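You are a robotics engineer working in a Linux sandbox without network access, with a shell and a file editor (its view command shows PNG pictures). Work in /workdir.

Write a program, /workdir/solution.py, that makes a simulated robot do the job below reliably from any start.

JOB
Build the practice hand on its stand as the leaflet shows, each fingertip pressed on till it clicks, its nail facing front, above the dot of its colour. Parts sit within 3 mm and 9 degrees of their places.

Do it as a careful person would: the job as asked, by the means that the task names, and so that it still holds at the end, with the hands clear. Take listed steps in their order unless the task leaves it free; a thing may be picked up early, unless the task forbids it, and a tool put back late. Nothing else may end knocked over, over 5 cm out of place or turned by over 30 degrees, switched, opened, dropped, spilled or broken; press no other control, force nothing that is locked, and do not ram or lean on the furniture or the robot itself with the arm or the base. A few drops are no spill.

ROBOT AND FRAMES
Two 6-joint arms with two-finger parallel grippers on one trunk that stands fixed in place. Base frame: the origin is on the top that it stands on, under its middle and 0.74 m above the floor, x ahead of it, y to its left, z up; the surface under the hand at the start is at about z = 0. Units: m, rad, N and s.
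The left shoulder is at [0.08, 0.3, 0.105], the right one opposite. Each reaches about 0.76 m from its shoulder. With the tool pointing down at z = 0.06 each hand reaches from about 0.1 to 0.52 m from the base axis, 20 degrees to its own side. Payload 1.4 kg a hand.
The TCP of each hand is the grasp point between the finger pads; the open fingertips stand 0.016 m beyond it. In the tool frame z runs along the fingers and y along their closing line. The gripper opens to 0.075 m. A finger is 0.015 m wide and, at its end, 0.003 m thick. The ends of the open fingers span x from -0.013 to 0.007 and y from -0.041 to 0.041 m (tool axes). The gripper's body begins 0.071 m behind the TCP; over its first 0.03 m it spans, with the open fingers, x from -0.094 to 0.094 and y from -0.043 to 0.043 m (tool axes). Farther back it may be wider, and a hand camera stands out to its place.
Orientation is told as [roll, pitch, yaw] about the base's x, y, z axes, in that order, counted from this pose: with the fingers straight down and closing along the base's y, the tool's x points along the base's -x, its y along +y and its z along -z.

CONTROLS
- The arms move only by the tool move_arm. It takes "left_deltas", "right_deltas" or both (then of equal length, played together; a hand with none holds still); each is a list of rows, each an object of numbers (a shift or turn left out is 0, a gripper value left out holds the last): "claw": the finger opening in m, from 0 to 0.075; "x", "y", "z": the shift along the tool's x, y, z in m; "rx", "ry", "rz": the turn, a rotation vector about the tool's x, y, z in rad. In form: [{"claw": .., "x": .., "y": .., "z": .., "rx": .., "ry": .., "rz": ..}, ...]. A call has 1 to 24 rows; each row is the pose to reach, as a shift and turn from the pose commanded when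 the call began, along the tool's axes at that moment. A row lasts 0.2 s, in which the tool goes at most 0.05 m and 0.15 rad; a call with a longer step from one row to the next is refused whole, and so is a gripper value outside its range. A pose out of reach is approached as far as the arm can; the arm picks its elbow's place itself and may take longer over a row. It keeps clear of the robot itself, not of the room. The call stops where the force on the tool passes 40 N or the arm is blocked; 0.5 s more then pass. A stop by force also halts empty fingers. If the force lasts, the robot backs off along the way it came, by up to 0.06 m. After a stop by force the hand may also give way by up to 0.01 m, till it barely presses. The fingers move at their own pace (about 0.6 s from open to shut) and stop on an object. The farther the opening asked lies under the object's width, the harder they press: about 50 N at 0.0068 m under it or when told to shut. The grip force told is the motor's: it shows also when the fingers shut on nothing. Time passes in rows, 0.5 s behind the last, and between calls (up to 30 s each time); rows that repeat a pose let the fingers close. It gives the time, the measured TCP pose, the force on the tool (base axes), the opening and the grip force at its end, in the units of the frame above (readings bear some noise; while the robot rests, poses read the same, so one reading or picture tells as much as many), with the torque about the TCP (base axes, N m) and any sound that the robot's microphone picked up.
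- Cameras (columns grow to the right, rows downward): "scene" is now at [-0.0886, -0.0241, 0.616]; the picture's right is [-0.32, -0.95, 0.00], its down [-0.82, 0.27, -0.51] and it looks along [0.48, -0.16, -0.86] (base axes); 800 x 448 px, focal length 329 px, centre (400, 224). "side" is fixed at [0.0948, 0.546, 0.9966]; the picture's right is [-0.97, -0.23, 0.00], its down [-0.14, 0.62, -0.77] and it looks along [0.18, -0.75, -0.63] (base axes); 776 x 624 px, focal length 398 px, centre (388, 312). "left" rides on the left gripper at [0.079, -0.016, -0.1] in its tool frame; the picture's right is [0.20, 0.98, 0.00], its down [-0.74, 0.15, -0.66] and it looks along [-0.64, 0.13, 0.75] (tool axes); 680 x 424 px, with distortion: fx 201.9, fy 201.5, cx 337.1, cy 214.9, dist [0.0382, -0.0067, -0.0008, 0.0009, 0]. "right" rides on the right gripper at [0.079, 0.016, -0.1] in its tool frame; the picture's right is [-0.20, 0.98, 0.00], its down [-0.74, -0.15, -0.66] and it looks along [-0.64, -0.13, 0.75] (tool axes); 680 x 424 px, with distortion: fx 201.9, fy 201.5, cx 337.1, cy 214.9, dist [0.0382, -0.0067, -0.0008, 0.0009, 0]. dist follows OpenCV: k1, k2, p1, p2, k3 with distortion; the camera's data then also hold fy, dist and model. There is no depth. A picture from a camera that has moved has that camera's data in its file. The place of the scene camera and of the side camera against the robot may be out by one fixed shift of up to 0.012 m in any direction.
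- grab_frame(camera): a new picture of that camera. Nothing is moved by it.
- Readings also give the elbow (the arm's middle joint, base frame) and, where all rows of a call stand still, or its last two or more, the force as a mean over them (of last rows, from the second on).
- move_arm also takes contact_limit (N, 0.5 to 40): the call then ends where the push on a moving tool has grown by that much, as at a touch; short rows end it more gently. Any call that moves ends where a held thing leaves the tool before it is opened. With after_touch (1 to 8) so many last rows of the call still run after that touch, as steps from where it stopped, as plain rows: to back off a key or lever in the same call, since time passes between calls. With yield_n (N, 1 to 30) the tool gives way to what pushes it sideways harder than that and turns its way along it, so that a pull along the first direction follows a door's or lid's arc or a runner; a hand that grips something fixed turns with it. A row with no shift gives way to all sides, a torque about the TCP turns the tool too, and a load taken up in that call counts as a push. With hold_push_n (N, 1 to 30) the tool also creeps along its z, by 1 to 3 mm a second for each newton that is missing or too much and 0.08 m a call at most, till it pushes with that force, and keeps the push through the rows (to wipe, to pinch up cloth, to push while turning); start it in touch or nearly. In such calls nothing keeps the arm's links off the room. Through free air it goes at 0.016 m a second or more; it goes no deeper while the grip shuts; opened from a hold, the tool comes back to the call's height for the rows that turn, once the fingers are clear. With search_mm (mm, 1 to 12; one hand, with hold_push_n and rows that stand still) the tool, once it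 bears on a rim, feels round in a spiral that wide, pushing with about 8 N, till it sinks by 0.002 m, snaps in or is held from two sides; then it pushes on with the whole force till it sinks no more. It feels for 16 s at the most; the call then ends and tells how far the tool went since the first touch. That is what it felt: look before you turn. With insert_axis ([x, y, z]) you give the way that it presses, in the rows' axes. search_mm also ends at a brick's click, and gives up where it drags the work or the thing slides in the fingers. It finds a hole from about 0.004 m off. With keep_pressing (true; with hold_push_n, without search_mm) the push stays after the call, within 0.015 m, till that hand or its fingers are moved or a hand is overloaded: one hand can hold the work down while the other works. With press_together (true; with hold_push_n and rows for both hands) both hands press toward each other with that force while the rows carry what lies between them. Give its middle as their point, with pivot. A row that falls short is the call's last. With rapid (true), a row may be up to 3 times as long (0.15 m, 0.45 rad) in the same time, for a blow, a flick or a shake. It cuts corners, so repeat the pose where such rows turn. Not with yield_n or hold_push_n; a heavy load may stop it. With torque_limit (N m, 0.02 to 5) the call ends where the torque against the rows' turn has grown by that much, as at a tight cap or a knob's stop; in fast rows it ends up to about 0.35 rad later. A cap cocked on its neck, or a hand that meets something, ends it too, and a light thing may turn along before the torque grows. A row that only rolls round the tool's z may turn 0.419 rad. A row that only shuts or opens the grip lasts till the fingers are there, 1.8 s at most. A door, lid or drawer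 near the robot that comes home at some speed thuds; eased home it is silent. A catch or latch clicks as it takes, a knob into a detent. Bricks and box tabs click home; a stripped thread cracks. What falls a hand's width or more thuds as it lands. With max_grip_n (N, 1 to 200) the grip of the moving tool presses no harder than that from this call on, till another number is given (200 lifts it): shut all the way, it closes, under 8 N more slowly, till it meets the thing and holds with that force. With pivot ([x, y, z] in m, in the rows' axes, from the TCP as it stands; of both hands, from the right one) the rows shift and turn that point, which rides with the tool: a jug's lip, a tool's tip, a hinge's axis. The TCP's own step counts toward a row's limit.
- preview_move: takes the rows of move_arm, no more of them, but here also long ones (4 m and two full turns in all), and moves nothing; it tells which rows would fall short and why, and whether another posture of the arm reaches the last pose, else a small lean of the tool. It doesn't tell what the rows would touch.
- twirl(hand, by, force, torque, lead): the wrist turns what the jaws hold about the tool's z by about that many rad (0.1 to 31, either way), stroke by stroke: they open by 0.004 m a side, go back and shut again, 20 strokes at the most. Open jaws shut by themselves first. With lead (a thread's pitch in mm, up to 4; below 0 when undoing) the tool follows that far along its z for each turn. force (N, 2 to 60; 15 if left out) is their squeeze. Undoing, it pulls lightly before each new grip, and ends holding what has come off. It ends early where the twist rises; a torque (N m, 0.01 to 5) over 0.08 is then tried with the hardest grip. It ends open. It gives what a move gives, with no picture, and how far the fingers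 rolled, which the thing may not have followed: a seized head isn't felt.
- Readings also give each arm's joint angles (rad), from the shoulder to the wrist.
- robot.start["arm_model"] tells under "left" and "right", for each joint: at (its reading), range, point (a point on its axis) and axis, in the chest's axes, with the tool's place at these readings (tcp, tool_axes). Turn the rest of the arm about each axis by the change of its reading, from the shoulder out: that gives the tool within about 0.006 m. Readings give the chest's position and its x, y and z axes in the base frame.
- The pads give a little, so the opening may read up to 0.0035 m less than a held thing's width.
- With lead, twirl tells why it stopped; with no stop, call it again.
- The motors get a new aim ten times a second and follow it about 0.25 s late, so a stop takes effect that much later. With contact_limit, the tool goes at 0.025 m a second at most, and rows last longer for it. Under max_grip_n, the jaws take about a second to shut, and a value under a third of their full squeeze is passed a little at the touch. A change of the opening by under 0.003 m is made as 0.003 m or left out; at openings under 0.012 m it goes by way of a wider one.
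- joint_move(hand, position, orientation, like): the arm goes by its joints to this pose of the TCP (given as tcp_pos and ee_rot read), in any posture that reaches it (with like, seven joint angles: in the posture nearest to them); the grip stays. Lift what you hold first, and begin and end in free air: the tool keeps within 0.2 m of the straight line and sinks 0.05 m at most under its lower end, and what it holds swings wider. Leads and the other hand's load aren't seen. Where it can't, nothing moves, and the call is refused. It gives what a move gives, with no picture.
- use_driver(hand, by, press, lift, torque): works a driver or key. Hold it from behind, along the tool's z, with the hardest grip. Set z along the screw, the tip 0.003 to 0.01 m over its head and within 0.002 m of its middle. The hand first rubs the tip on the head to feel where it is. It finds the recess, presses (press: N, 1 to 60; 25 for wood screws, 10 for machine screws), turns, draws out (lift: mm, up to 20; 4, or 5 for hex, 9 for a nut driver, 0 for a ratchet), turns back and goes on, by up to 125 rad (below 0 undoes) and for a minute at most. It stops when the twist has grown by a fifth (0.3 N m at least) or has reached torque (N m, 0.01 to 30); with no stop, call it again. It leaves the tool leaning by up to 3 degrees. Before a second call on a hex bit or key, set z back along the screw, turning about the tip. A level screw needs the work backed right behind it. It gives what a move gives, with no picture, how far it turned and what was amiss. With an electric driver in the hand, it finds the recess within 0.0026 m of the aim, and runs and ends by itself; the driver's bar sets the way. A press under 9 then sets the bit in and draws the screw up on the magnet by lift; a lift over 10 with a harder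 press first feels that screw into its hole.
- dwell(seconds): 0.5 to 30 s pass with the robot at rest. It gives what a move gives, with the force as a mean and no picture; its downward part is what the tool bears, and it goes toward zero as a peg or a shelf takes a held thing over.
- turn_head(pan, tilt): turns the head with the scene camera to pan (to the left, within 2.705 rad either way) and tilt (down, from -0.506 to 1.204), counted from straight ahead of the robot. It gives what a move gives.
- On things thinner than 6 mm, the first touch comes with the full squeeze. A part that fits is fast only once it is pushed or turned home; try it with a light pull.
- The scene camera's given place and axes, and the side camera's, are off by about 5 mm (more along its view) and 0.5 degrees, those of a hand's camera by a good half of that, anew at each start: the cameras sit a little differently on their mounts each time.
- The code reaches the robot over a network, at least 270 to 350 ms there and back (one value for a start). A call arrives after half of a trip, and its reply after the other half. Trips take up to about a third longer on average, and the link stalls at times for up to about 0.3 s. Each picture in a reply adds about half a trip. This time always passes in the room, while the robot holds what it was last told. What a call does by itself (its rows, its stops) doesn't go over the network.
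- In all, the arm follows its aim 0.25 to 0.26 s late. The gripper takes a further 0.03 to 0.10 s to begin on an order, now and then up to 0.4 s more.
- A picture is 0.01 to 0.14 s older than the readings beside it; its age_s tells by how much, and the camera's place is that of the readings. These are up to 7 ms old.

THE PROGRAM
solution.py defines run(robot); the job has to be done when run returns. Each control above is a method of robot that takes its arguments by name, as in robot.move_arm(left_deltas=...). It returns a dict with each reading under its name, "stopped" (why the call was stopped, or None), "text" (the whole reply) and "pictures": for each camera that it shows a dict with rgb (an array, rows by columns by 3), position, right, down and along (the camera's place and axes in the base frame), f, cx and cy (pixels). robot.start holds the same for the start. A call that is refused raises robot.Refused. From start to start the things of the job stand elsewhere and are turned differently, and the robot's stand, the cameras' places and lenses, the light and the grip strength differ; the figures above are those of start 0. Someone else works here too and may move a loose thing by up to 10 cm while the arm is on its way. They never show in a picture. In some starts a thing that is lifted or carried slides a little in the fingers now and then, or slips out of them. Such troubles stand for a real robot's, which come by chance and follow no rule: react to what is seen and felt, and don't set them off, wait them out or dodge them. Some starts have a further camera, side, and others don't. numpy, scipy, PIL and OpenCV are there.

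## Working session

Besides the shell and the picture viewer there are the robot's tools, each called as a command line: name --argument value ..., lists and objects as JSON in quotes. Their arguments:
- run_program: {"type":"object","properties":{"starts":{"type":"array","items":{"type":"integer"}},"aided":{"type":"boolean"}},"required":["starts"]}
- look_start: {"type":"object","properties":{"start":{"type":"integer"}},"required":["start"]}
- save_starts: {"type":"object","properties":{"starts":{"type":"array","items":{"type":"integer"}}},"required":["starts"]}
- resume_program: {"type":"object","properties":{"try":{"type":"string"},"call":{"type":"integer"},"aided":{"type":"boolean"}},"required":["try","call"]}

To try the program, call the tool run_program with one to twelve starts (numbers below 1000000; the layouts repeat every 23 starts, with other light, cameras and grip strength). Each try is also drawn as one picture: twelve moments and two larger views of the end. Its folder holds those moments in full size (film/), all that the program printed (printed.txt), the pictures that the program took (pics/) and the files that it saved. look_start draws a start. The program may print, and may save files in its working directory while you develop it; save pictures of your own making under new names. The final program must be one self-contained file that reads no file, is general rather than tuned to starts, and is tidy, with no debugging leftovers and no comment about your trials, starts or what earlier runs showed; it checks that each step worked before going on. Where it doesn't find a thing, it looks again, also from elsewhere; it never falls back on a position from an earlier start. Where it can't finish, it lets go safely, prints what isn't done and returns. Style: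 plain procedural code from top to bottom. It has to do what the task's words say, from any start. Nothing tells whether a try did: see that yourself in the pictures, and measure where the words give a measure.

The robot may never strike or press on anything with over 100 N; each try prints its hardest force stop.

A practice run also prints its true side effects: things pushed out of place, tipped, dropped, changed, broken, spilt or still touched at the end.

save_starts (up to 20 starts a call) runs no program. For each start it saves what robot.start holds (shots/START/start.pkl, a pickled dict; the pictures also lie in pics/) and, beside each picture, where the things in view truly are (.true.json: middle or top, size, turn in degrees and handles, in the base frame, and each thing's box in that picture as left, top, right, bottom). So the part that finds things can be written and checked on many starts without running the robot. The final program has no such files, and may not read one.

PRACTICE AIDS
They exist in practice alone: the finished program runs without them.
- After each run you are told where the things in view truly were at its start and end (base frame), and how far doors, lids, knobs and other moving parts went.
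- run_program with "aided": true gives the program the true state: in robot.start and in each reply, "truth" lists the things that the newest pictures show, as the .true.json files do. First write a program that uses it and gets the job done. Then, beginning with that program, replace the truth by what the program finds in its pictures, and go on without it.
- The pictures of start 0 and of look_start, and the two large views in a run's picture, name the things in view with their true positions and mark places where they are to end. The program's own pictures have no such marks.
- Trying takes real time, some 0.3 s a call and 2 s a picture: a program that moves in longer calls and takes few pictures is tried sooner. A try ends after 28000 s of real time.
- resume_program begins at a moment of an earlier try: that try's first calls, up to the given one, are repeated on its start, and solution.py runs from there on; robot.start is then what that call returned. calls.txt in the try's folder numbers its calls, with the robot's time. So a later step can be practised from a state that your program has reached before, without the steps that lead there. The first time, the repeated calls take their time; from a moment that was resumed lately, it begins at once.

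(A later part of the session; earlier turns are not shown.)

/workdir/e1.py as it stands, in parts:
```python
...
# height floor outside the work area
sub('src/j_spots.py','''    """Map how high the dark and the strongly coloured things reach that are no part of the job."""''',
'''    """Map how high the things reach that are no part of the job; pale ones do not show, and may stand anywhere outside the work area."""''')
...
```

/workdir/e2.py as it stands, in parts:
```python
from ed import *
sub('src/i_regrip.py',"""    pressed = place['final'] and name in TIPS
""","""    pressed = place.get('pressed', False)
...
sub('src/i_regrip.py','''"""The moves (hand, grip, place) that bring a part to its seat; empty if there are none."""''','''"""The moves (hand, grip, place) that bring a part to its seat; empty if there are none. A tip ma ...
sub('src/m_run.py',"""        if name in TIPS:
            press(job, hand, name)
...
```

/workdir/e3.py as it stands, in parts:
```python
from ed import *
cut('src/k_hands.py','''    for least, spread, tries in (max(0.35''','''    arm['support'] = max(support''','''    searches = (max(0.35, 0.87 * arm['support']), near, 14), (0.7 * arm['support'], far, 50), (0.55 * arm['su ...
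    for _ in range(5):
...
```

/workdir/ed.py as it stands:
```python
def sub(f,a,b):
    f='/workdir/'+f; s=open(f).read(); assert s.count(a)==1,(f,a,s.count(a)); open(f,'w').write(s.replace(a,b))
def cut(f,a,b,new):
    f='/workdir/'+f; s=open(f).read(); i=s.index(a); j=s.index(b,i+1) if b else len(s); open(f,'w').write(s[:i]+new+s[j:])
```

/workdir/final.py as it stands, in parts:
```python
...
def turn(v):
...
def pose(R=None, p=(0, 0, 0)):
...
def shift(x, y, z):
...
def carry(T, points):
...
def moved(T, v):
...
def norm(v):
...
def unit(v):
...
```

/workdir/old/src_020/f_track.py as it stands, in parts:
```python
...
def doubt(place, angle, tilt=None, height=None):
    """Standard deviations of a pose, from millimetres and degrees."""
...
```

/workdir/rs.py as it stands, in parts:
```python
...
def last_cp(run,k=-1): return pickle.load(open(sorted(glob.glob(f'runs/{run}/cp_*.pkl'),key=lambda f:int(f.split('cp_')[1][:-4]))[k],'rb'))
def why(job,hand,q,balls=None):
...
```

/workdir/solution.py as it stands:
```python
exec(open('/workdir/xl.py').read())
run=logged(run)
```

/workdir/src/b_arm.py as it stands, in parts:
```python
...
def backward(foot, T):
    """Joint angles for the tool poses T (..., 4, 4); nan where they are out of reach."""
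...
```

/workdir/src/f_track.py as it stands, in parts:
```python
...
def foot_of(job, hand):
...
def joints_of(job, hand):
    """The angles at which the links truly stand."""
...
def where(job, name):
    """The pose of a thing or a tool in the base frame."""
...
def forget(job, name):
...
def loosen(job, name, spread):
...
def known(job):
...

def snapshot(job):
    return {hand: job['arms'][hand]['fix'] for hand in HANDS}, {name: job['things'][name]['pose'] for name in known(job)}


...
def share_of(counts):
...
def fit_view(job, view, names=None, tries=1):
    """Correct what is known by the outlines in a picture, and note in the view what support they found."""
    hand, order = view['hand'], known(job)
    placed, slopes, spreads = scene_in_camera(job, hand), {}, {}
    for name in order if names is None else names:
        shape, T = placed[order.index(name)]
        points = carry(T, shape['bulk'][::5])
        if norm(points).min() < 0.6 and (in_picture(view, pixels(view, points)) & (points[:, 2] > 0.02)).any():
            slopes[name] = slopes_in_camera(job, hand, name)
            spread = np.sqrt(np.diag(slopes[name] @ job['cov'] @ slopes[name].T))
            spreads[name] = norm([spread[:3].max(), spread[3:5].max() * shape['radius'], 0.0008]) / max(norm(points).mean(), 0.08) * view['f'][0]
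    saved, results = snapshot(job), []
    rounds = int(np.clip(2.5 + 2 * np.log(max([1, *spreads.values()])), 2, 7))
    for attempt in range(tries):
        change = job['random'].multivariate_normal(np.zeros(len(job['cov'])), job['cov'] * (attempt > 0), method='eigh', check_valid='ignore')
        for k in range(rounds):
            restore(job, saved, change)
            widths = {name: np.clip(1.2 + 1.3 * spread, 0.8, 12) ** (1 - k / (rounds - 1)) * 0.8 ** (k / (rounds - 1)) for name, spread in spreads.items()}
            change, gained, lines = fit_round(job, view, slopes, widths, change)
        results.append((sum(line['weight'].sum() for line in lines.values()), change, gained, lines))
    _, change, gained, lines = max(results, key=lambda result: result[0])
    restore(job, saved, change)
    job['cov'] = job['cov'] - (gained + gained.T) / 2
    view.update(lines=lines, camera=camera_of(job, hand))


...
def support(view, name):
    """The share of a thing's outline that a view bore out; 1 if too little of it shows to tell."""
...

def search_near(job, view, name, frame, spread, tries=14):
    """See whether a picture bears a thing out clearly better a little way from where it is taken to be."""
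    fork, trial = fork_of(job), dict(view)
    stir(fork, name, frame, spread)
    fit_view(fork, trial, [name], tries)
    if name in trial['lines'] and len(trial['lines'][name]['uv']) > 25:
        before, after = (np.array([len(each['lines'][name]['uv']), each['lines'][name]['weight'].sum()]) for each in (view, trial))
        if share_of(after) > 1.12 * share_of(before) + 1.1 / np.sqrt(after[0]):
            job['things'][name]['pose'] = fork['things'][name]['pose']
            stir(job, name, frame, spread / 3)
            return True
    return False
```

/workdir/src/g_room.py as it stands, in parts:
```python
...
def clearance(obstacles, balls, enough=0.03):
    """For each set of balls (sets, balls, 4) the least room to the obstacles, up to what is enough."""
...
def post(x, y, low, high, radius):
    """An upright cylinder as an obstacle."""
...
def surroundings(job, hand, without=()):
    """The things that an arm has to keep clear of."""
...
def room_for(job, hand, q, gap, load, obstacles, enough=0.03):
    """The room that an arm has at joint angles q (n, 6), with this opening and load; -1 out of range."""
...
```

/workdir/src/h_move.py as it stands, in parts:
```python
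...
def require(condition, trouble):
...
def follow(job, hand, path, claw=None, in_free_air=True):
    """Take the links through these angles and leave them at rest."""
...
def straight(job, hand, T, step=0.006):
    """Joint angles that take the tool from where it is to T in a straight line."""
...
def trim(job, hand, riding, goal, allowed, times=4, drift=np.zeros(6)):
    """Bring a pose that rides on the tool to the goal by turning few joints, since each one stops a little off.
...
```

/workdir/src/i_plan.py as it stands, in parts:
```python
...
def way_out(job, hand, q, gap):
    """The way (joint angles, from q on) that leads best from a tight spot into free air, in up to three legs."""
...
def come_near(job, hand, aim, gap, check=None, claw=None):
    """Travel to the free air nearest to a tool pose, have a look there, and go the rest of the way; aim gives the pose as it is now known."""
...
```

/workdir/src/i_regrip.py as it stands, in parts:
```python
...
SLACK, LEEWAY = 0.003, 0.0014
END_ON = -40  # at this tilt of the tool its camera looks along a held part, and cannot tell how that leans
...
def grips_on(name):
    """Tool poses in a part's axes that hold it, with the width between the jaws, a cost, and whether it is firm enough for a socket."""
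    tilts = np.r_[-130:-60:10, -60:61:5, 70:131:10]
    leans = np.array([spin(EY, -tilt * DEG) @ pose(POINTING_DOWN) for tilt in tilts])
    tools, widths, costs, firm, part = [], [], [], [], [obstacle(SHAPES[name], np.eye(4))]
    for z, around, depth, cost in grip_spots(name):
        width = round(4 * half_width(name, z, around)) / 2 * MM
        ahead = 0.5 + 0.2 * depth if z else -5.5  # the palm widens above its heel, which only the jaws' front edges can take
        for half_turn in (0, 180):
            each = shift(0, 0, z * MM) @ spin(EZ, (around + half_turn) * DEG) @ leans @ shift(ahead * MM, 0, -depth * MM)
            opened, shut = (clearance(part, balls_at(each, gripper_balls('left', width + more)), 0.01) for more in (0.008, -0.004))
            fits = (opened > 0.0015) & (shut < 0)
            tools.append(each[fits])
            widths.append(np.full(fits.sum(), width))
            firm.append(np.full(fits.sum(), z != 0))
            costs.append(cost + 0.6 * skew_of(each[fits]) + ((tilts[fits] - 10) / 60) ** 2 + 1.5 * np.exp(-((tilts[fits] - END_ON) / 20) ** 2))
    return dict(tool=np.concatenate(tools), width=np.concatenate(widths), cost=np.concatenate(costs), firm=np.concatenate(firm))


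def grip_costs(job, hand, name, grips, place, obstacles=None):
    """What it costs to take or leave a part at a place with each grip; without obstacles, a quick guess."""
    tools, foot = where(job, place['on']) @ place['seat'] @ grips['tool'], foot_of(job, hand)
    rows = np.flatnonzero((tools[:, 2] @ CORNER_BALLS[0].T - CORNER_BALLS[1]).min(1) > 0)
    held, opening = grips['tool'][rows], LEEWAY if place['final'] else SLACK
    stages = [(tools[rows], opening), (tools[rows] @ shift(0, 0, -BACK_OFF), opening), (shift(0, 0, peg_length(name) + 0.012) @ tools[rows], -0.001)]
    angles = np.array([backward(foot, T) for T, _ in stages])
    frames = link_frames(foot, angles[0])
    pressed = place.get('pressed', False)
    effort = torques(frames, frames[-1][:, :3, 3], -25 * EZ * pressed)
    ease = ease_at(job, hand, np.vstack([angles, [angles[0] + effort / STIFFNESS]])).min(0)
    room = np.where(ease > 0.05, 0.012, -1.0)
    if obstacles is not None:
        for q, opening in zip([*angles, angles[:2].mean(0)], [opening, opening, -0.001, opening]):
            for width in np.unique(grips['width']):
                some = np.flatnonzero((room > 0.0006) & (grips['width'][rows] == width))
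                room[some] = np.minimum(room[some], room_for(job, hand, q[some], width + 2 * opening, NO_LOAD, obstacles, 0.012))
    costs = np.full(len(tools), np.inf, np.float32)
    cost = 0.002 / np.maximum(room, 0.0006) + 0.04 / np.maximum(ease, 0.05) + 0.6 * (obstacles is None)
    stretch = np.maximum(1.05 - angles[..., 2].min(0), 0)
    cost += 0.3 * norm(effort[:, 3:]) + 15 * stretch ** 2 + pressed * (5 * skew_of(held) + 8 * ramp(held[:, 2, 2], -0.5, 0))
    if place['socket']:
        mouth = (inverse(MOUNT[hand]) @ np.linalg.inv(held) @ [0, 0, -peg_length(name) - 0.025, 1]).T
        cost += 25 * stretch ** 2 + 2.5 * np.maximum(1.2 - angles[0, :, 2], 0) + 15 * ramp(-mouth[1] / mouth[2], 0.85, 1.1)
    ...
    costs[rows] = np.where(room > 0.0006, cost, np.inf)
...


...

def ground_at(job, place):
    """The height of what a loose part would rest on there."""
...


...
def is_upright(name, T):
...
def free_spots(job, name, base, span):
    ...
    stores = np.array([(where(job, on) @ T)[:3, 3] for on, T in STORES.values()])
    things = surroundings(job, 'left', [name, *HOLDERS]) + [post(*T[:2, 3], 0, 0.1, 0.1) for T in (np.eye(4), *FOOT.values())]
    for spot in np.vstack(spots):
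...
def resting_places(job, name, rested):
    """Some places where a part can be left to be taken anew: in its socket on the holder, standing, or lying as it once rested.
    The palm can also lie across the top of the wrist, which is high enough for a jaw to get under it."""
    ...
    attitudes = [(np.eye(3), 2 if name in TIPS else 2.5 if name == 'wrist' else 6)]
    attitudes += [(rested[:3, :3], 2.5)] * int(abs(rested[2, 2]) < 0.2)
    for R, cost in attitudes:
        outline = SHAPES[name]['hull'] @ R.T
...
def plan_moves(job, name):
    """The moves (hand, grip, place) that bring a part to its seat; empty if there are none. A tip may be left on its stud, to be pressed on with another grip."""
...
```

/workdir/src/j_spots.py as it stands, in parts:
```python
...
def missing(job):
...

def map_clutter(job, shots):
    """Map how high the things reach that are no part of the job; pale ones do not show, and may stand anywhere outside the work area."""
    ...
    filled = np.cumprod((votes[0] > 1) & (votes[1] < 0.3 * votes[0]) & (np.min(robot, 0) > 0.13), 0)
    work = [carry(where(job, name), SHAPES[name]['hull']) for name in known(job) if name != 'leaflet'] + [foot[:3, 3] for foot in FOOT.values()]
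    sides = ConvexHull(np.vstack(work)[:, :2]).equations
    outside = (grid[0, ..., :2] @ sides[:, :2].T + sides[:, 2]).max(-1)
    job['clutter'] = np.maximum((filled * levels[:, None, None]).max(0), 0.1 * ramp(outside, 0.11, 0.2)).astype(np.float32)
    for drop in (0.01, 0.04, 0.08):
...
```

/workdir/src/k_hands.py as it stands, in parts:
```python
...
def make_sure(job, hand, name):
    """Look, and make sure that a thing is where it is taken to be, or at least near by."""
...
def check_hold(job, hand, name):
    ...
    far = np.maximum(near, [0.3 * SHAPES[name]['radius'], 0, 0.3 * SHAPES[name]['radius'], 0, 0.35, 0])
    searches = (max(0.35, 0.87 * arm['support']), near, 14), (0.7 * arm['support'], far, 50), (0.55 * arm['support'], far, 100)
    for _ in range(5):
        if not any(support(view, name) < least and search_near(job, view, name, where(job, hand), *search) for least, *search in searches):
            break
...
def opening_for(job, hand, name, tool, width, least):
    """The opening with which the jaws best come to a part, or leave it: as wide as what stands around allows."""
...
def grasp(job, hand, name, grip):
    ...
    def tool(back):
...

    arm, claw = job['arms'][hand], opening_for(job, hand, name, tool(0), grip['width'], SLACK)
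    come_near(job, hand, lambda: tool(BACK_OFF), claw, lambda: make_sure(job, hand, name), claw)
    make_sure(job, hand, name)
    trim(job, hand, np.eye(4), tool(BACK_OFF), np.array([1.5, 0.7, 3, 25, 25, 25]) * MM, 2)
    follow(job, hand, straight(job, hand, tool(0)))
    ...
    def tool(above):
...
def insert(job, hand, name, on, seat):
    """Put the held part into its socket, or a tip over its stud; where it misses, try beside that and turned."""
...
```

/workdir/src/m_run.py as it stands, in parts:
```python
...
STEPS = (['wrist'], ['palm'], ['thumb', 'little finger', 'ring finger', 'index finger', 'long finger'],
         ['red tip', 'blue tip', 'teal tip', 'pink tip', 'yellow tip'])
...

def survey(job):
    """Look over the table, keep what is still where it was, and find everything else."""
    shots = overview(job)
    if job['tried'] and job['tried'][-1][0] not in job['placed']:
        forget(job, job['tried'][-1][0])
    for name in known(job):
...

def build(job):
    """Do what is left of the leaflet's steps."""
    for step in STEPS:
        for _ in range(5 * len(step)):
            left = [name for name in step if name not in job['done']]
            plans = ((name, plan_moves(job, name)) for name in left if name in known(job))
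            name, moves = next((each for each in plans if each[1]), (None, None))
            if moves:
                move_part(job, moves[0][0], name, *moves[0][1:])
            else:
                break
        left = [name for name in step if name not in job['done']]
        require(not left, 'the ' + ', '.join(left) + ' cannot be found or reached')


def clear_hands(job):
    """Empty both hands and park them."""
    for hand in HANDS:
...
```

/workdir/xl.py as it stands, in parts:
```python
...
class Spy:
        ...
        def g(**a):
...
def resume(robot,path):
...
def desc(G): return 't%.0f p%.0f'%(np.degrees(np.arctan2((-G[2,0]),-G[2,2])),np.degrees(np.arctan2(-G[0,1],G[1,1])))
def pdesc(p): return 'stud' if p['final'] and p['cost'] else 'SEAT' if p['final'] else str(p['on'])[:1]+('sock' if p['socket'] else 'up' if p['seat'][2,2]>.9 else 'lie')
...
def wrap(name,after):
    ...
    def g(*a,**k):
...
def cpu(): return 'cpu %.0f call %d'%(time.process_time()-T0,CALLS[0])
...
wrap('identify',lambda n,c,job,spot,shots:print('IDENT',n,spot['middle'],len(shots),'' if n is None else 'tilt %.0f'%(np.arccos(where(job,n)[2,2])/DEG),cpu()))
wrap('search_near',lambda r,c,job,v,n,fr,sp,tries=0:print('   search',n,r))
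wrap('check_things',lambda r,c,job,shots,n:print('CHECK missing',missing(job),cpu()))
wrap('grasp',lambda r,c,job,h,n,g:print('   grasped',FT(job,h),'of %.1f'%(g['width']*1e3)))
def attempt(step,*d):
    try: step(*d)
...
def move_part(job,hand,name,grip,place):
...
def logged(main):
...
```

```bash
cd /workdir; export OMP_NUM_THREADS=1 OPENBLAS_NUM_THREADS=1; cat > e5.py <<'E'
from ed import *
# loose parts are not corrected from afar
sub('src/f_track.py','''        points = carry(T, shape['bulk'][::5])
        if norm(points).min() < 0.6 and''','''        points = carry(T, shape['bulk'][::5])
        sharp = 0.12 + 5 * shape['radius'] if names is None and is_loose(job, name) else 0.6
        if norm(points).min() < sharp and''')
sub('src/f_track.py','''def snapshot(job):''','''def is_loose(job, name):
    return name in SEATS and name in known(job) and job['things'][name]['on'] is None


def snapshot(job):''')
sub('src/k_hands.py','''    arm, claw = job['arms'][hand], opening_for(job, hand, name, tool(0), grip['width'], SLACK)
''','''    arm, claw = job['arms'][hand], opening_for(job, hand, name, tool(0), grip['width'], SLACK)
    if is_loose(job, name):
        loosen(job, name, doubt(1, 3, 0, 0) if is_upright(name, where(job, name)) else doubt(1, 3))
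''')
# wide search must be sure
sub('src/f_track.py','spread, tries=14):','spread, tries=14, least=0):')
sub('src/f_track.py','> 1.12 * share_of(before) + 1.1 / np.sqrt(after[0]):','> max(least, 1.12 * share_of(before) + 1.1 / np.sqrt(after[0])):')
sub('src/k_hands.py',"(0.7 * arm['support'], far, 50), (0.55 * arm['support'], far, 100)","(0.7 * arm['support'], far, 50, 0.42), (0.55 * arm['support'], far, 100, 0.42)")
sub('src/k_hands.py',"any(support(view, name) < least and search_near(job, view, name, where(job, hand), *search) for least, *search in searches)","any(support(view, name) < poor and search_near(job, view, name, where(job, hand), *search) for poor, *search in searches)")
sub('xl.py',"lambda r,c,job,v,n,fr,sp,tries=0:print('   search',n,r)","lambda r,c,job,v,n,fr,sp,*a:print('   search',n,*a,r)")
sub('src/i_regrip.py',"+ 1.5 * np.exp(-((tilts[fits] - END_ON)","+ 2.5 * np.exp(-((tilts[fits] - END_ON)")
# lying attitude
sub('src/i_regrip.py',"""    attitudes += [(rested[:3, :3], 2.5)] * int(abs(rested[2, 2]) < 0.2)
""","""    attitudes += [(turn(EX * np.copysign(91 * DEG, rested[2, 1])), 2.5)] * int(rested[2, 2] < 0.8)
""")
sub('src/i_regrip.py',"standing, or lying as it once rested.","standing, or lying on the side that it lay on.")
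# build
cut('src/m_run.py','def build(job):','def clear_hands(','''def build(job):
    """Do what is left of the leaflet's steps; a part that cannot be taken yet gets a second turn after the others of its step."""
    for step in STEPS:
        for name in step + step:
            for _ in range(5):
                moves = plan_moves(job, name) if name in known(job) and name not in job['done'] else []
                if not moves:
                    break
                move_part(job, moves[0][0], name, *moves[0][1:])
        left = [name for name in step if name not in job['done']]
        for name in left:
            if is_loose(job, name):
                shove(job, name)
        require(not left, 'the ' + ', '.join(left) + ' cannot be found or taken yet')


''')
sub('src/m_run.py','''    survey(job)
    build(job)''','''    survey(job)
    if missing(job):
        clear_hands(job)
        survey(job)
    build(job)''')
sub('src/j_spots.py','''    work = [carry(where(job, name), SHAPES[name]['hull']) for name in known(job) if name != 'leaflet'] + [foot[:3, 3] for foot in FOOT.values()]
    sides = ConvexHull(np.vstack(work)[:, :2]).equations
    outside = (grid[0, ..., :2] @ sides[:, :2].T + sides[:, 2]).max(-1)
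''','''    outside = beyond(job, set(known(job)) - {'leaflet'}, grid[0])
''')
sub('src/j_spots.py','''def map_clutter(''','''def beyond(job, names, points):
    """How far points lie outside the area that these things and the arms' feet span on the table."""
    corners = [carry(where(job, name), SHAPES[name]['hull']) for name in names] + [foot[:3, 3] for foot in FOOT.values()]
    sides = ConvexHull(np.vstack(corners)[:, :2]).equations
    return (points[..., :2] @ sides[:, :2].T + sides[:, 2]).max(-1)


def map_clutter(''')
open('/workdir/src/l_shove.py','w').write('''

# ---------------------------------------------------------------- freeing a part that no grip can take

def shoving_ways(job, name):
    """Level shifts of a loose part that run it into nothing and keep it on the table, those that free it best first."""
    T, random = where(job, name), job['random']
    middle, others = carry(T, SHAPES[name]['centre']), surroundings(job, 'left', [name])
    points = carry(T, SHAPES[name]['hull'][::3])
    ways = np.array([length * turn(EZ * angle)[0] for angle in np.arange(0, 360, 12) * DEG for length in (0.035, 0.07)])
    rooms = np.array([clearance(others, np.insert(points + share * ways[:, None] + 0.003 * EZ, 3, 0, 2)) for share in (0, 0.3, 0.6, 1)])
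    outside = beyond(job, ('stand', *HOLDERS), np.vstack([middle + ways, middle]))
    fine = (rooms.min(0) > np.minimum(rooms[0], 0) - 0.002) & (outside[:-1] < max(outside[-1], 0))
    reach = np.min([abs(norm(middle + ways - foot[:3, 3]) - 0.33) for foot in FOOT.values()], 0)
    return ways[fine][(0.3 * reach - rooms[-1] + random.normal(0, 0.004, len(ways)))[fine].argsort()]


def shoving_stroke(job, hand, name, way):
    """The first and the last tool pose of a stroke with which the shut jaws shift a part so far; None if there is no room for one."""
    T, random, count = where(job, name), job['random'], 300
    middle, foot = carry(T, SHAPES[name]['centre']), foot_of(job, hand)
    behind = -((carry(T, SHAPES[name]['hull']) - middle) @ unit(way)).min()
    line = middle + np.linspace(-behind - 0.03, norm(way) - 0.6 * behind, 8)[:, None] * unit(way)
    leans = random.normal(0, 0.5, (count, 3)) * [1, 1, 0]
    tools = np.array([pose(turn(lean) @ turn(EZ * random.uniform(0, 2 * np.pi)) @ POINTING_DOWN) @ shift(0, 0, -0.016) for lean in leans])
    height = max(ground_at(job, place) for place in line) + 0.008
    strokes = np.array([shift(*place[:2], height) @ tools for place in line])
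    room = room_for(job, hand, backward(foot, strokes[0]), 0, NO_LOAD, surroundings(job, hand))
    for stage in strokes[1:]:
        some = np.flatnonzero(room > 0.003)
        room[some] = np.minimum(room[some], room_for(job, hand, backward(foot, stage[some]), 0, NO_LOAD, surroundings(job, hand, [name])))
    best = np.where(room > 0.003, 0.005 / np.maximum(room, 0.003) + norm(leans) + 3 * np.maximum(1 - backward(foot, strokes[0])[:, 2], 0), np.inf).argmin()
    return strokes[[0, -1], best] if room[best] > 0.003 else None


def shove(job, name):
    """Push a loose part a little way into the open; it then has to be found anew."""
    strokes = ((hand, shoving_stroke(job, hand, name, way)) for way in shoving_ways(job, name) for hand in HANDS)
    hand, stroke = next((each for each in strokes if each[1] is not None), (None, None))
    require(hand, f'the {name} can neither be taken nor pushed')
    come_near(job, hand, lambda: stroke[0], 0, lambda: make_sure(job, hand, name), claw=0)
    trim(job, hand, np.eye(4), stroke[0], np.array([2, 2, 1.5, 40, 40, 40]) * MM, 2)
    forget(job, name)
    follow(job, hand, straight(job, hand, stroke[1], 0.004), in_free_air=False)
    follow(job, hand, straight(job, hand, stroke[0]))
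    follow(job, hand, way_out(job, hand, joints_of(job, hand), 0), claw=0.02)
''')
E
python3 e5.py; cat > t48.py <<'E'
exec(open('/workdir/rs.py').read())
for run,name in (('045_start66','palm'),('044_start12','palm'),('045_start22','teal tip')):
    job,_=last_cp(run,-1); print(run,carry(where(job,name),SHAPES[name]['centre']).round(3)); t0=time.time()
    W=shoving_ways(job,name); print(len(W),W[:6,:2].round(3).tolist())
    n=0
    for k,way in enumerate(W):
        for h in HANDS:
            s=shoving_stroke(job,h,name,way)
            if s is not None: print(' ',k,way.round(3),h,s[0][:3,3].round(3),s[1][:3,3].round(3),s[0][:3,2].round(2),why(job,h,backward(foot_of(job,h),s[0]),0)); n+=1
        if n>2: break
    print('%.0fs'%(time.time()-t0))
job,_=last_cp('045_start22',-1); P=plan_moves(job,'teal tip'); print(' > '.join(h[0].upper()+' '+desc(g['tool'])+' '+pdesc(p) for h,g,p in P))
E
python3 t48.py 2>&1 | cut -c1-300
```

```text
045_start66 [ 0.415 -0.538  0.035]
2 [[-0.047, 0.052], [-0.023, 0.026]]
  0 [-0.047  0.052  0.   ] right [ 0.462 -0.59   0.023] [ 0.383 -0.502  0.023] [ 0.2  -0.24 -0.95] (np.float64(5.3), array([-0.62,  0.82,  1.11,  0.93,  0.09,  0.1 ]), {'robot': 202.5, 'leaflet/grip': 5.3, 'leaflet/link': 15.6, 'palm/grip': 22.9, 'clutter/grip': 6.3})
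  1 [-0.023  0.026  0.   ] right [ 0.465 -0.587  0.023] [ 0.409 -0.526  0.023] [ 0.01 -0.37 -0.93] (np.float64(4.0), array([-0.46,  0.92,  1.  ,  1.05,  0.34, -0.69]), {'robot': 175.1, 'leaflet/grip': 4.0, 'leaflet/link': 25.9, 'palm holder/grip': 18.9, 'palm/grip': 11.8, 'clutter/grip': 6.6})
0s
044_start12 [ 0.367 -0.262  0.033]
42 [[-0.007, -0.07], [-0.022, -0.067], [-0.035, -0.061], [-0.047, 0.052], [0.004, -0.035], [-0.068, -0.015]]
  0 [-0.007 -0.07   0.   ] left [ 0.366 -0.18   0.043] [ 0.354 -0.297  0.043] [ 0.51 -0.47 -0.72] (np.float64(15.2), array([-1.01,  0.56,  1.72,  0.11, -0.18, -1.89]), {'robot': 136.5, 'stand/grip': 15.2, 'clutter/grip': 29.5})
  0 [-0.007 -0.07   0.   ] right [ 0.375 -0.187  0.048] [ 0.363 -0.305  0.048] [-0.04 -0.   -1.  ] (np.float64(12.8), array([ 0.46,  0.32,  1.78,  1.09, -0.02, -1.61]), {'robot': 189.3, 'stand/grip': 12.8})
  1 [-0.022 -0.067  0.   ] left [ 0.384 -0.18   0.045] [ 0.347 -0.294  0.045] [ 0.46 -0.37 -0.81] (np.float64(10.8), array([-0.98,  0.67,  1.43,  0.44, -0.17, -1.8 ]), {'robot': 149.6, 'stand/grip': 10.8})
  1 [-0.022 -0.067  0.   ] right [ 0.391 -0.185  0.048] [ 0.354 -0.299  0.048] [ 0.02 -0.08 -1.  ] (np.float64(9.2), array([ 0.47,  0.46,  1.6 ,  1.1 ,  0.07, -0.92]), {'robot': 167.0, 'stand/grip': 9.2})
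1s
045_start22 [0.145 0.011 0.028]
60 [[-0.064, 0.028], [-0.068, 0.015], [-0.057, 0.041], [-0.032, 0.014], [-0.047, 0.052], [-0.028, 0.021]]
  0 [-0.064  0.028  0.   ] left [ 0.189 -0.003  0.039] [0.092 0.04  0.039] [-0.11 -0.29 -0.95] (np.float64(6.7), array([-0.95,  0.2 ,  2.02,  0.75,  0.28, -0.91]), {'robot': 77.5, 'finger holder/grip': 6.7, 'teal tip/grip': 26.6, 'clutter/grip': 22.6})
  0 [-0.064  0.028  0.   ] right [ 0.19  -0.006  0.04 ] [0.092 0.037 0.04 ] [-0.12 -0.11 -0.99] (np.float64(7.1), array([ 1.  ,  0.43,  1.69,  1.19, -0.05,  1.23]), {'robot': 105.6, 'finger holder/grip': 7.1, 'teal tip/grip': 26.4, 'clutter/grip': 23.0})
  1 [-0.068  0.015  0.   ] left [0.188 0.013 0.035] [0.084 0.035 0.035] [ 0.05 -0.7  -0.71] (np.float64(5.4), array([-0.82, -0.14,  2.65, -0.01,  0.46, -1.25]), {'robot': 71.4, 'finger holder/grip': 5.4, 'teal tip/grip': 28.0, 'clutter/grip': 21.2})
1s
L t90 p-105 Nlie > R t50 p-90 Nup > R t20 p180 SEAT
```

```bash
cd /workdir; export OMP_NUM_THREADS=1 OPENBLAS_NUM_THREADS=1; cat > e6.py <<'E'
from ed import *
sub('src/l_shove.py','''surroundings(job, 'left', [name])
''','''surroundings(job, 'left', [name]) + ROBOT_POSTS
''')
sub('src/i_regrip.py',''' + [post(*T[:2, 3], 0, 0.1, 0.1) for T in (np.eye(4), *FOOT.values())]''',''' + ROBOT_POSTS''')
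sub('src/i_regrip.py','''def ground_at(''','''ROBOT_POSTS = [post(*T[:2, 3], 0, 0.1, 0.1) for T in (np.eye(4), *FOOT.values())]


def ground_at(''')
cut('src/l_shove.py','''    strokes = ((hand''',None,'''    strokes = ((hand, way, shoving_stroke(job, hand, name, way)) for way in shoving_ways(job, name) for hand in HANDS)
    hand, way, stroke = next((each for each in strokes if each[2] is not None), [None] * 3)
    require(hand, f'the {name} can neither be taken nor pushed')
    job['tried'].append((name, np.eye(4)))
    come_near(job, hand, lambda: stroke[0], 0, lambda: make_sure(job, hand, name), claw=0)
    trim(job, hand, np.eye(4), stroke[0], np.array([2, 2, 1.5, 40, 40, 40]) * MM, 2)
    follow(job, hand, straight(job, hand, stroke[1], 0.004), in_free_air=False)
    put(job, name, None, moved(where(job, name), way), doubt(5, 10))
    follow(job, hand, straight(job, hand, stroke[0]))
''')
sub('src/m_run.py','''        for name in left:
            if is_loose(job, name):
                shove(job, name)
''','''        for name in [name for name in left if is_loose(job, name)][:1]:
            shove(job, name)
''')
sub('xl.py',"def attempt(step","wrap('shove',lambda r,c,job,n:print('PLAN shoved',n,where(job,n)[:3,3],cpu()))\ndef attempt(step")
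E
python3 e6.py; ls runs/045_start66/cp_*; cat > old/stub_res.py <<'E'
exec(open('/workdir/xl.py').read())
def main(robot):
    job,more=resume(robot,'/workdir/runs/%s/cp_%d.pkl'%(RUN,CALL)); CALLS[0]=CALL
    if more: attempt(move_part,job,*more['move']) and attempt(build,job)
    print('The hand is built' if any(attempt(work,job) for _ in range(6)) else 'Not done')
run=logged(main)
E
(cat old/stub_res.py; echo "RUN,CALL='045_start66',170") > solution.py
```

```text
runs/045_start66/cp_119.pkl
runs/045_start66/cp_171.pkl
runs/045_start66/cp_222.pkl
runs/045_start66/cp_272.pkl
runs/045_start66/cp_327.pkl
runs/045_start66/cp_378.pkl
runs/045_start66/cp_433.pkl
runs/045_start66/cp_485.pkl
runs/045_start66/cp_6.pkl
runs/045_start66/cp_66.pkl
runs/045_start66/cp_98.pkl
```

```bash
cd /workdir; sed -i "s/,170/,171/" solution.py
```

```text
(no output)
```

resume_program --try "045_start66" --call 171 --aided true

```text
start 66: the program ran to its end; ended at 2503 s after 825 calls; force stops 0; side effects: none; picture: runs/046_start66/film.png
truly, at the start (base frame, m): hand stand middle [0.397, -0.264, 0.012], turned 108.0 degrees; practice little finger middle [0.12, -0.127, 0.033], turned 135.0 degrees; wrist piece middle [0.603, -0.423, 0.033], turned 139.0 degrees; palm piece middle [0.469, -0.594, 0.039], turned -41.0 degrees; practice finger middle [0.175, -0.182, 0.041], turned 135.0 degrees; practice long finger middle [0.093, -0.1, 0.047], turned 135.0 degrees; practice finger middle [0.065, -0.072, 0.041], turned 135.0 degrees; practice thumb middle [0.112, 0.046, 0.027], turned -118.0 degrees; blue fingertip middle [0.219, -0.084, 0.034], turned 135.0 degrees; teal fingertip middle [0.136, -0.001, 0.034], turned 135.0 degrees; yellow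 fingertip middle [0.246, -0.111, 0.034], turned 135.0 degrees; pink fingertip middle [0.164, -0.029, 0.034], turned 135.0 degrees; red fingertip middle [0.191, -0.056, 0.034], turned 135.0 degrees; palm holder middle [0.567, -0.465, 0.01], turned 139.0 degrees; practice hand leaflet middle [0.242, -0.549, 0.133], turned 141.0 degrees; finger holder middle [0.156, -0.092, 0.012], turned 135.0 degrees
truly, at the end (base frame, m): hand stand middle [0.397, -0.264, 0.012], turned 108.0 degrees; practice little finger middle [0.399, -0.298, 0.163], turned 110.0 degrees; wrist piece middle [0.389, -0.267, 0.037], turned 108.0 degrees; palm piece middle [0.385, -0.255, 0.097], turned 109.0 degrees; practice finger middle [0.392, -0.277, 0.171], turned 109.0 degrees; practice long finger middle [0.385, -0.256, 0.177], turned -71.0 degrees; practice finger middle [0.378, -0.236, 0.171], turned 107.0 degrees; practice thumb middle [0.369, -0.21, 0.129], turned 109.0 degrees; blue fingertip middle [0.4, -0.298, 0.2], turned 110.0 degrees; teal fingertip middle [0.393, -0.277, 0.216], turned 107.0 degrees; yellow fingertip middle [0.386, -0.256, 0.228], turned 108.0 degrees; pink fingertip middle [0.379, -0.235, 0.217], turned 107.0 degrees; red fingertip middle [0.369, -0.21, 0.165], turned 110.0 degrees; practice hand leaflet middle [0.235, -0.555, 0.133], turned 139.0 degrees
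```

```bash
cd /workdir; python3 lg.py 046 | cut -c1-1000 | sed 's/work:[0-9]*>build:[0-9]*>//; s/move_part:[0-9]*>//g'
```

```text
## 046_start66 miss[palm]; miss[palm]; ID palm 4/80; palm NONE; palm NONE 
   TROUBLE RuntimeError('the palm can neither be taken nor pushed') shove:40 cpu 22 call 221
   miss[palm]; miss[palm]; ID palm 4/80; palm NONE; palm NONE 
   TROUBLE RuntimeError('the palm can neither be taken nor pushed') shove:40 cpu 42 call 271
   miss[palm]; miss[palm]; ID palm 4/80; palm NONE; palm NONE 
   TROUBLE RuntimeError('the palm can neither be taken nor pushed') shove:40 cpu 62 call 323
   miss[palm]; miss[palm]; ID palm 4/80; palm NONE; palm NONE; shoved palm [ 0.399 -0.486  0.023] 
   TROUBLE RuntimeError('the palm cannot be found or taken yet') work:110>build:87 cpu 81 call 381
   miss[palm]; miss[palm]; ID palm 4/93; palm R t-45 p100 Nup > R t30 p180 18.7 
   ! call 462 move_arm stopped in row 4 (right hand): the held thing left the tool; the commanded pose is now the measured one ['stopped in row 4 (right hand): the held thing left the tool; the commanded
   TROUBLE RuntimeError('the move was stopped (stopped in row 4 (right hand): the held thing left the tool; the commanded pose is now the measured one)') bring:203>set_down:148>land:134>follow:90>send:60 cpu 99 call 462
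   miss[palm]; miss[palm]; ID palm 4/99; palm R t-45 p-95 Nup > R t35 p180 17.4; palm R t35 p180 1.0; thumb R t25 p15 1.9 L2 W2; little R t15 p-90 1.2; ring R t25 p-120 1.9; index R t25 p-90 0.7; long R t35 p30 2.4; red R t40 p-90 3.2 e5.0/6.2 snap 20N(1,1); blue R t20 p-90 2.6 e5.8/6.0 snap 17N(-1,1); teal R t25 p-90 2.7 e5.8/6.1 snap 18.5N(-0,2); pink R t25 p-90 2.9 e5.2/5.3 snap 29N(1,-0); yellow R t25 p-90 2.7 L2 W1 e5.9/6.2 snap 20N(-0,1); miss[]; BUILT
   END cpu 160 call 996
```

```bash
cd /workdir; export OMP_NUM_THREADS=1 OPENBLAS_NUM_THREADS=1; cat > e7.py <<'E'
from ed import *
sub('src/i_regrip.py','''    if place['socket']:
        mouth''','''    cost += 9 * ~grips['firm'][rows] * (place['seat'][2, 2] > 0.9)
    if place['socket']:
        mouth''')
sub('src/i_regrip.py','whether it is firm enough for a socket.','whether it bears a push from below.')
sub('src/l_shove.py',"job['random'], 300","job['random'], 1000")
sub('src/l_shove.py',"-behind - 0.03,","-behind - 0.02,")
sub('src/l_shove.py',"np.minimum(rooms[0], 0) - 0.002)","np.minimum(rooms[0], 0) - 0.004)")
E
python3 e7.py; cat > t48.py <<'E'
exec(open('/workdir/rs.py').read())
for k in (1,2,3):
    job,_=last_cp('046_start66',k); name='palm'; t0=time.time()
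    if name not in known(job): continue
    W=shoving_ways(job,name); print(len(W),[(k,h[0]) for k,way in enumerate(W[:5]) for h in HANDS if shoving_stroke(job,h,name,way) is not None],'%.0fs'%(time.time()-t0))
for run,cp in (('045_start66',98),('044_start20',105)):
  for seed in range(2):
    job,_=pickle.load(open(f'runs/{run}/cp_{cp}.pkl','rb')); job['random']=np.random.default_rng(seed); P=plan_moves(job,'palm'); print(' > '.join(h[0].upper()+' '+desc(g['tool'])+' '+pdesc(p) for h,g,p in P),P[0][2]['total'])
E
python3 t48.py; cp old/stub_full.py solution.py
```

```text
29 [] 1s
29 [(0, 'r'), (4, 'r')] 1s
29 [(0, 'r'), (3, 'r')] 1s
R t-50 p100 wlie > L t70 p-0 Nup > R t20 p180 SEAT 23.46329
R t-50 p100 wlie > L t60 p-0 Nup > R t20 p180 SEAT 23.244394
R t-55 p100 wlie > L t70 p-0 Nup > R t20 p180 SEAT 23.72622
R t-55 p100 wlie > L t60 p-0 Nup > R t20 p180 SEAT 23.575598
```

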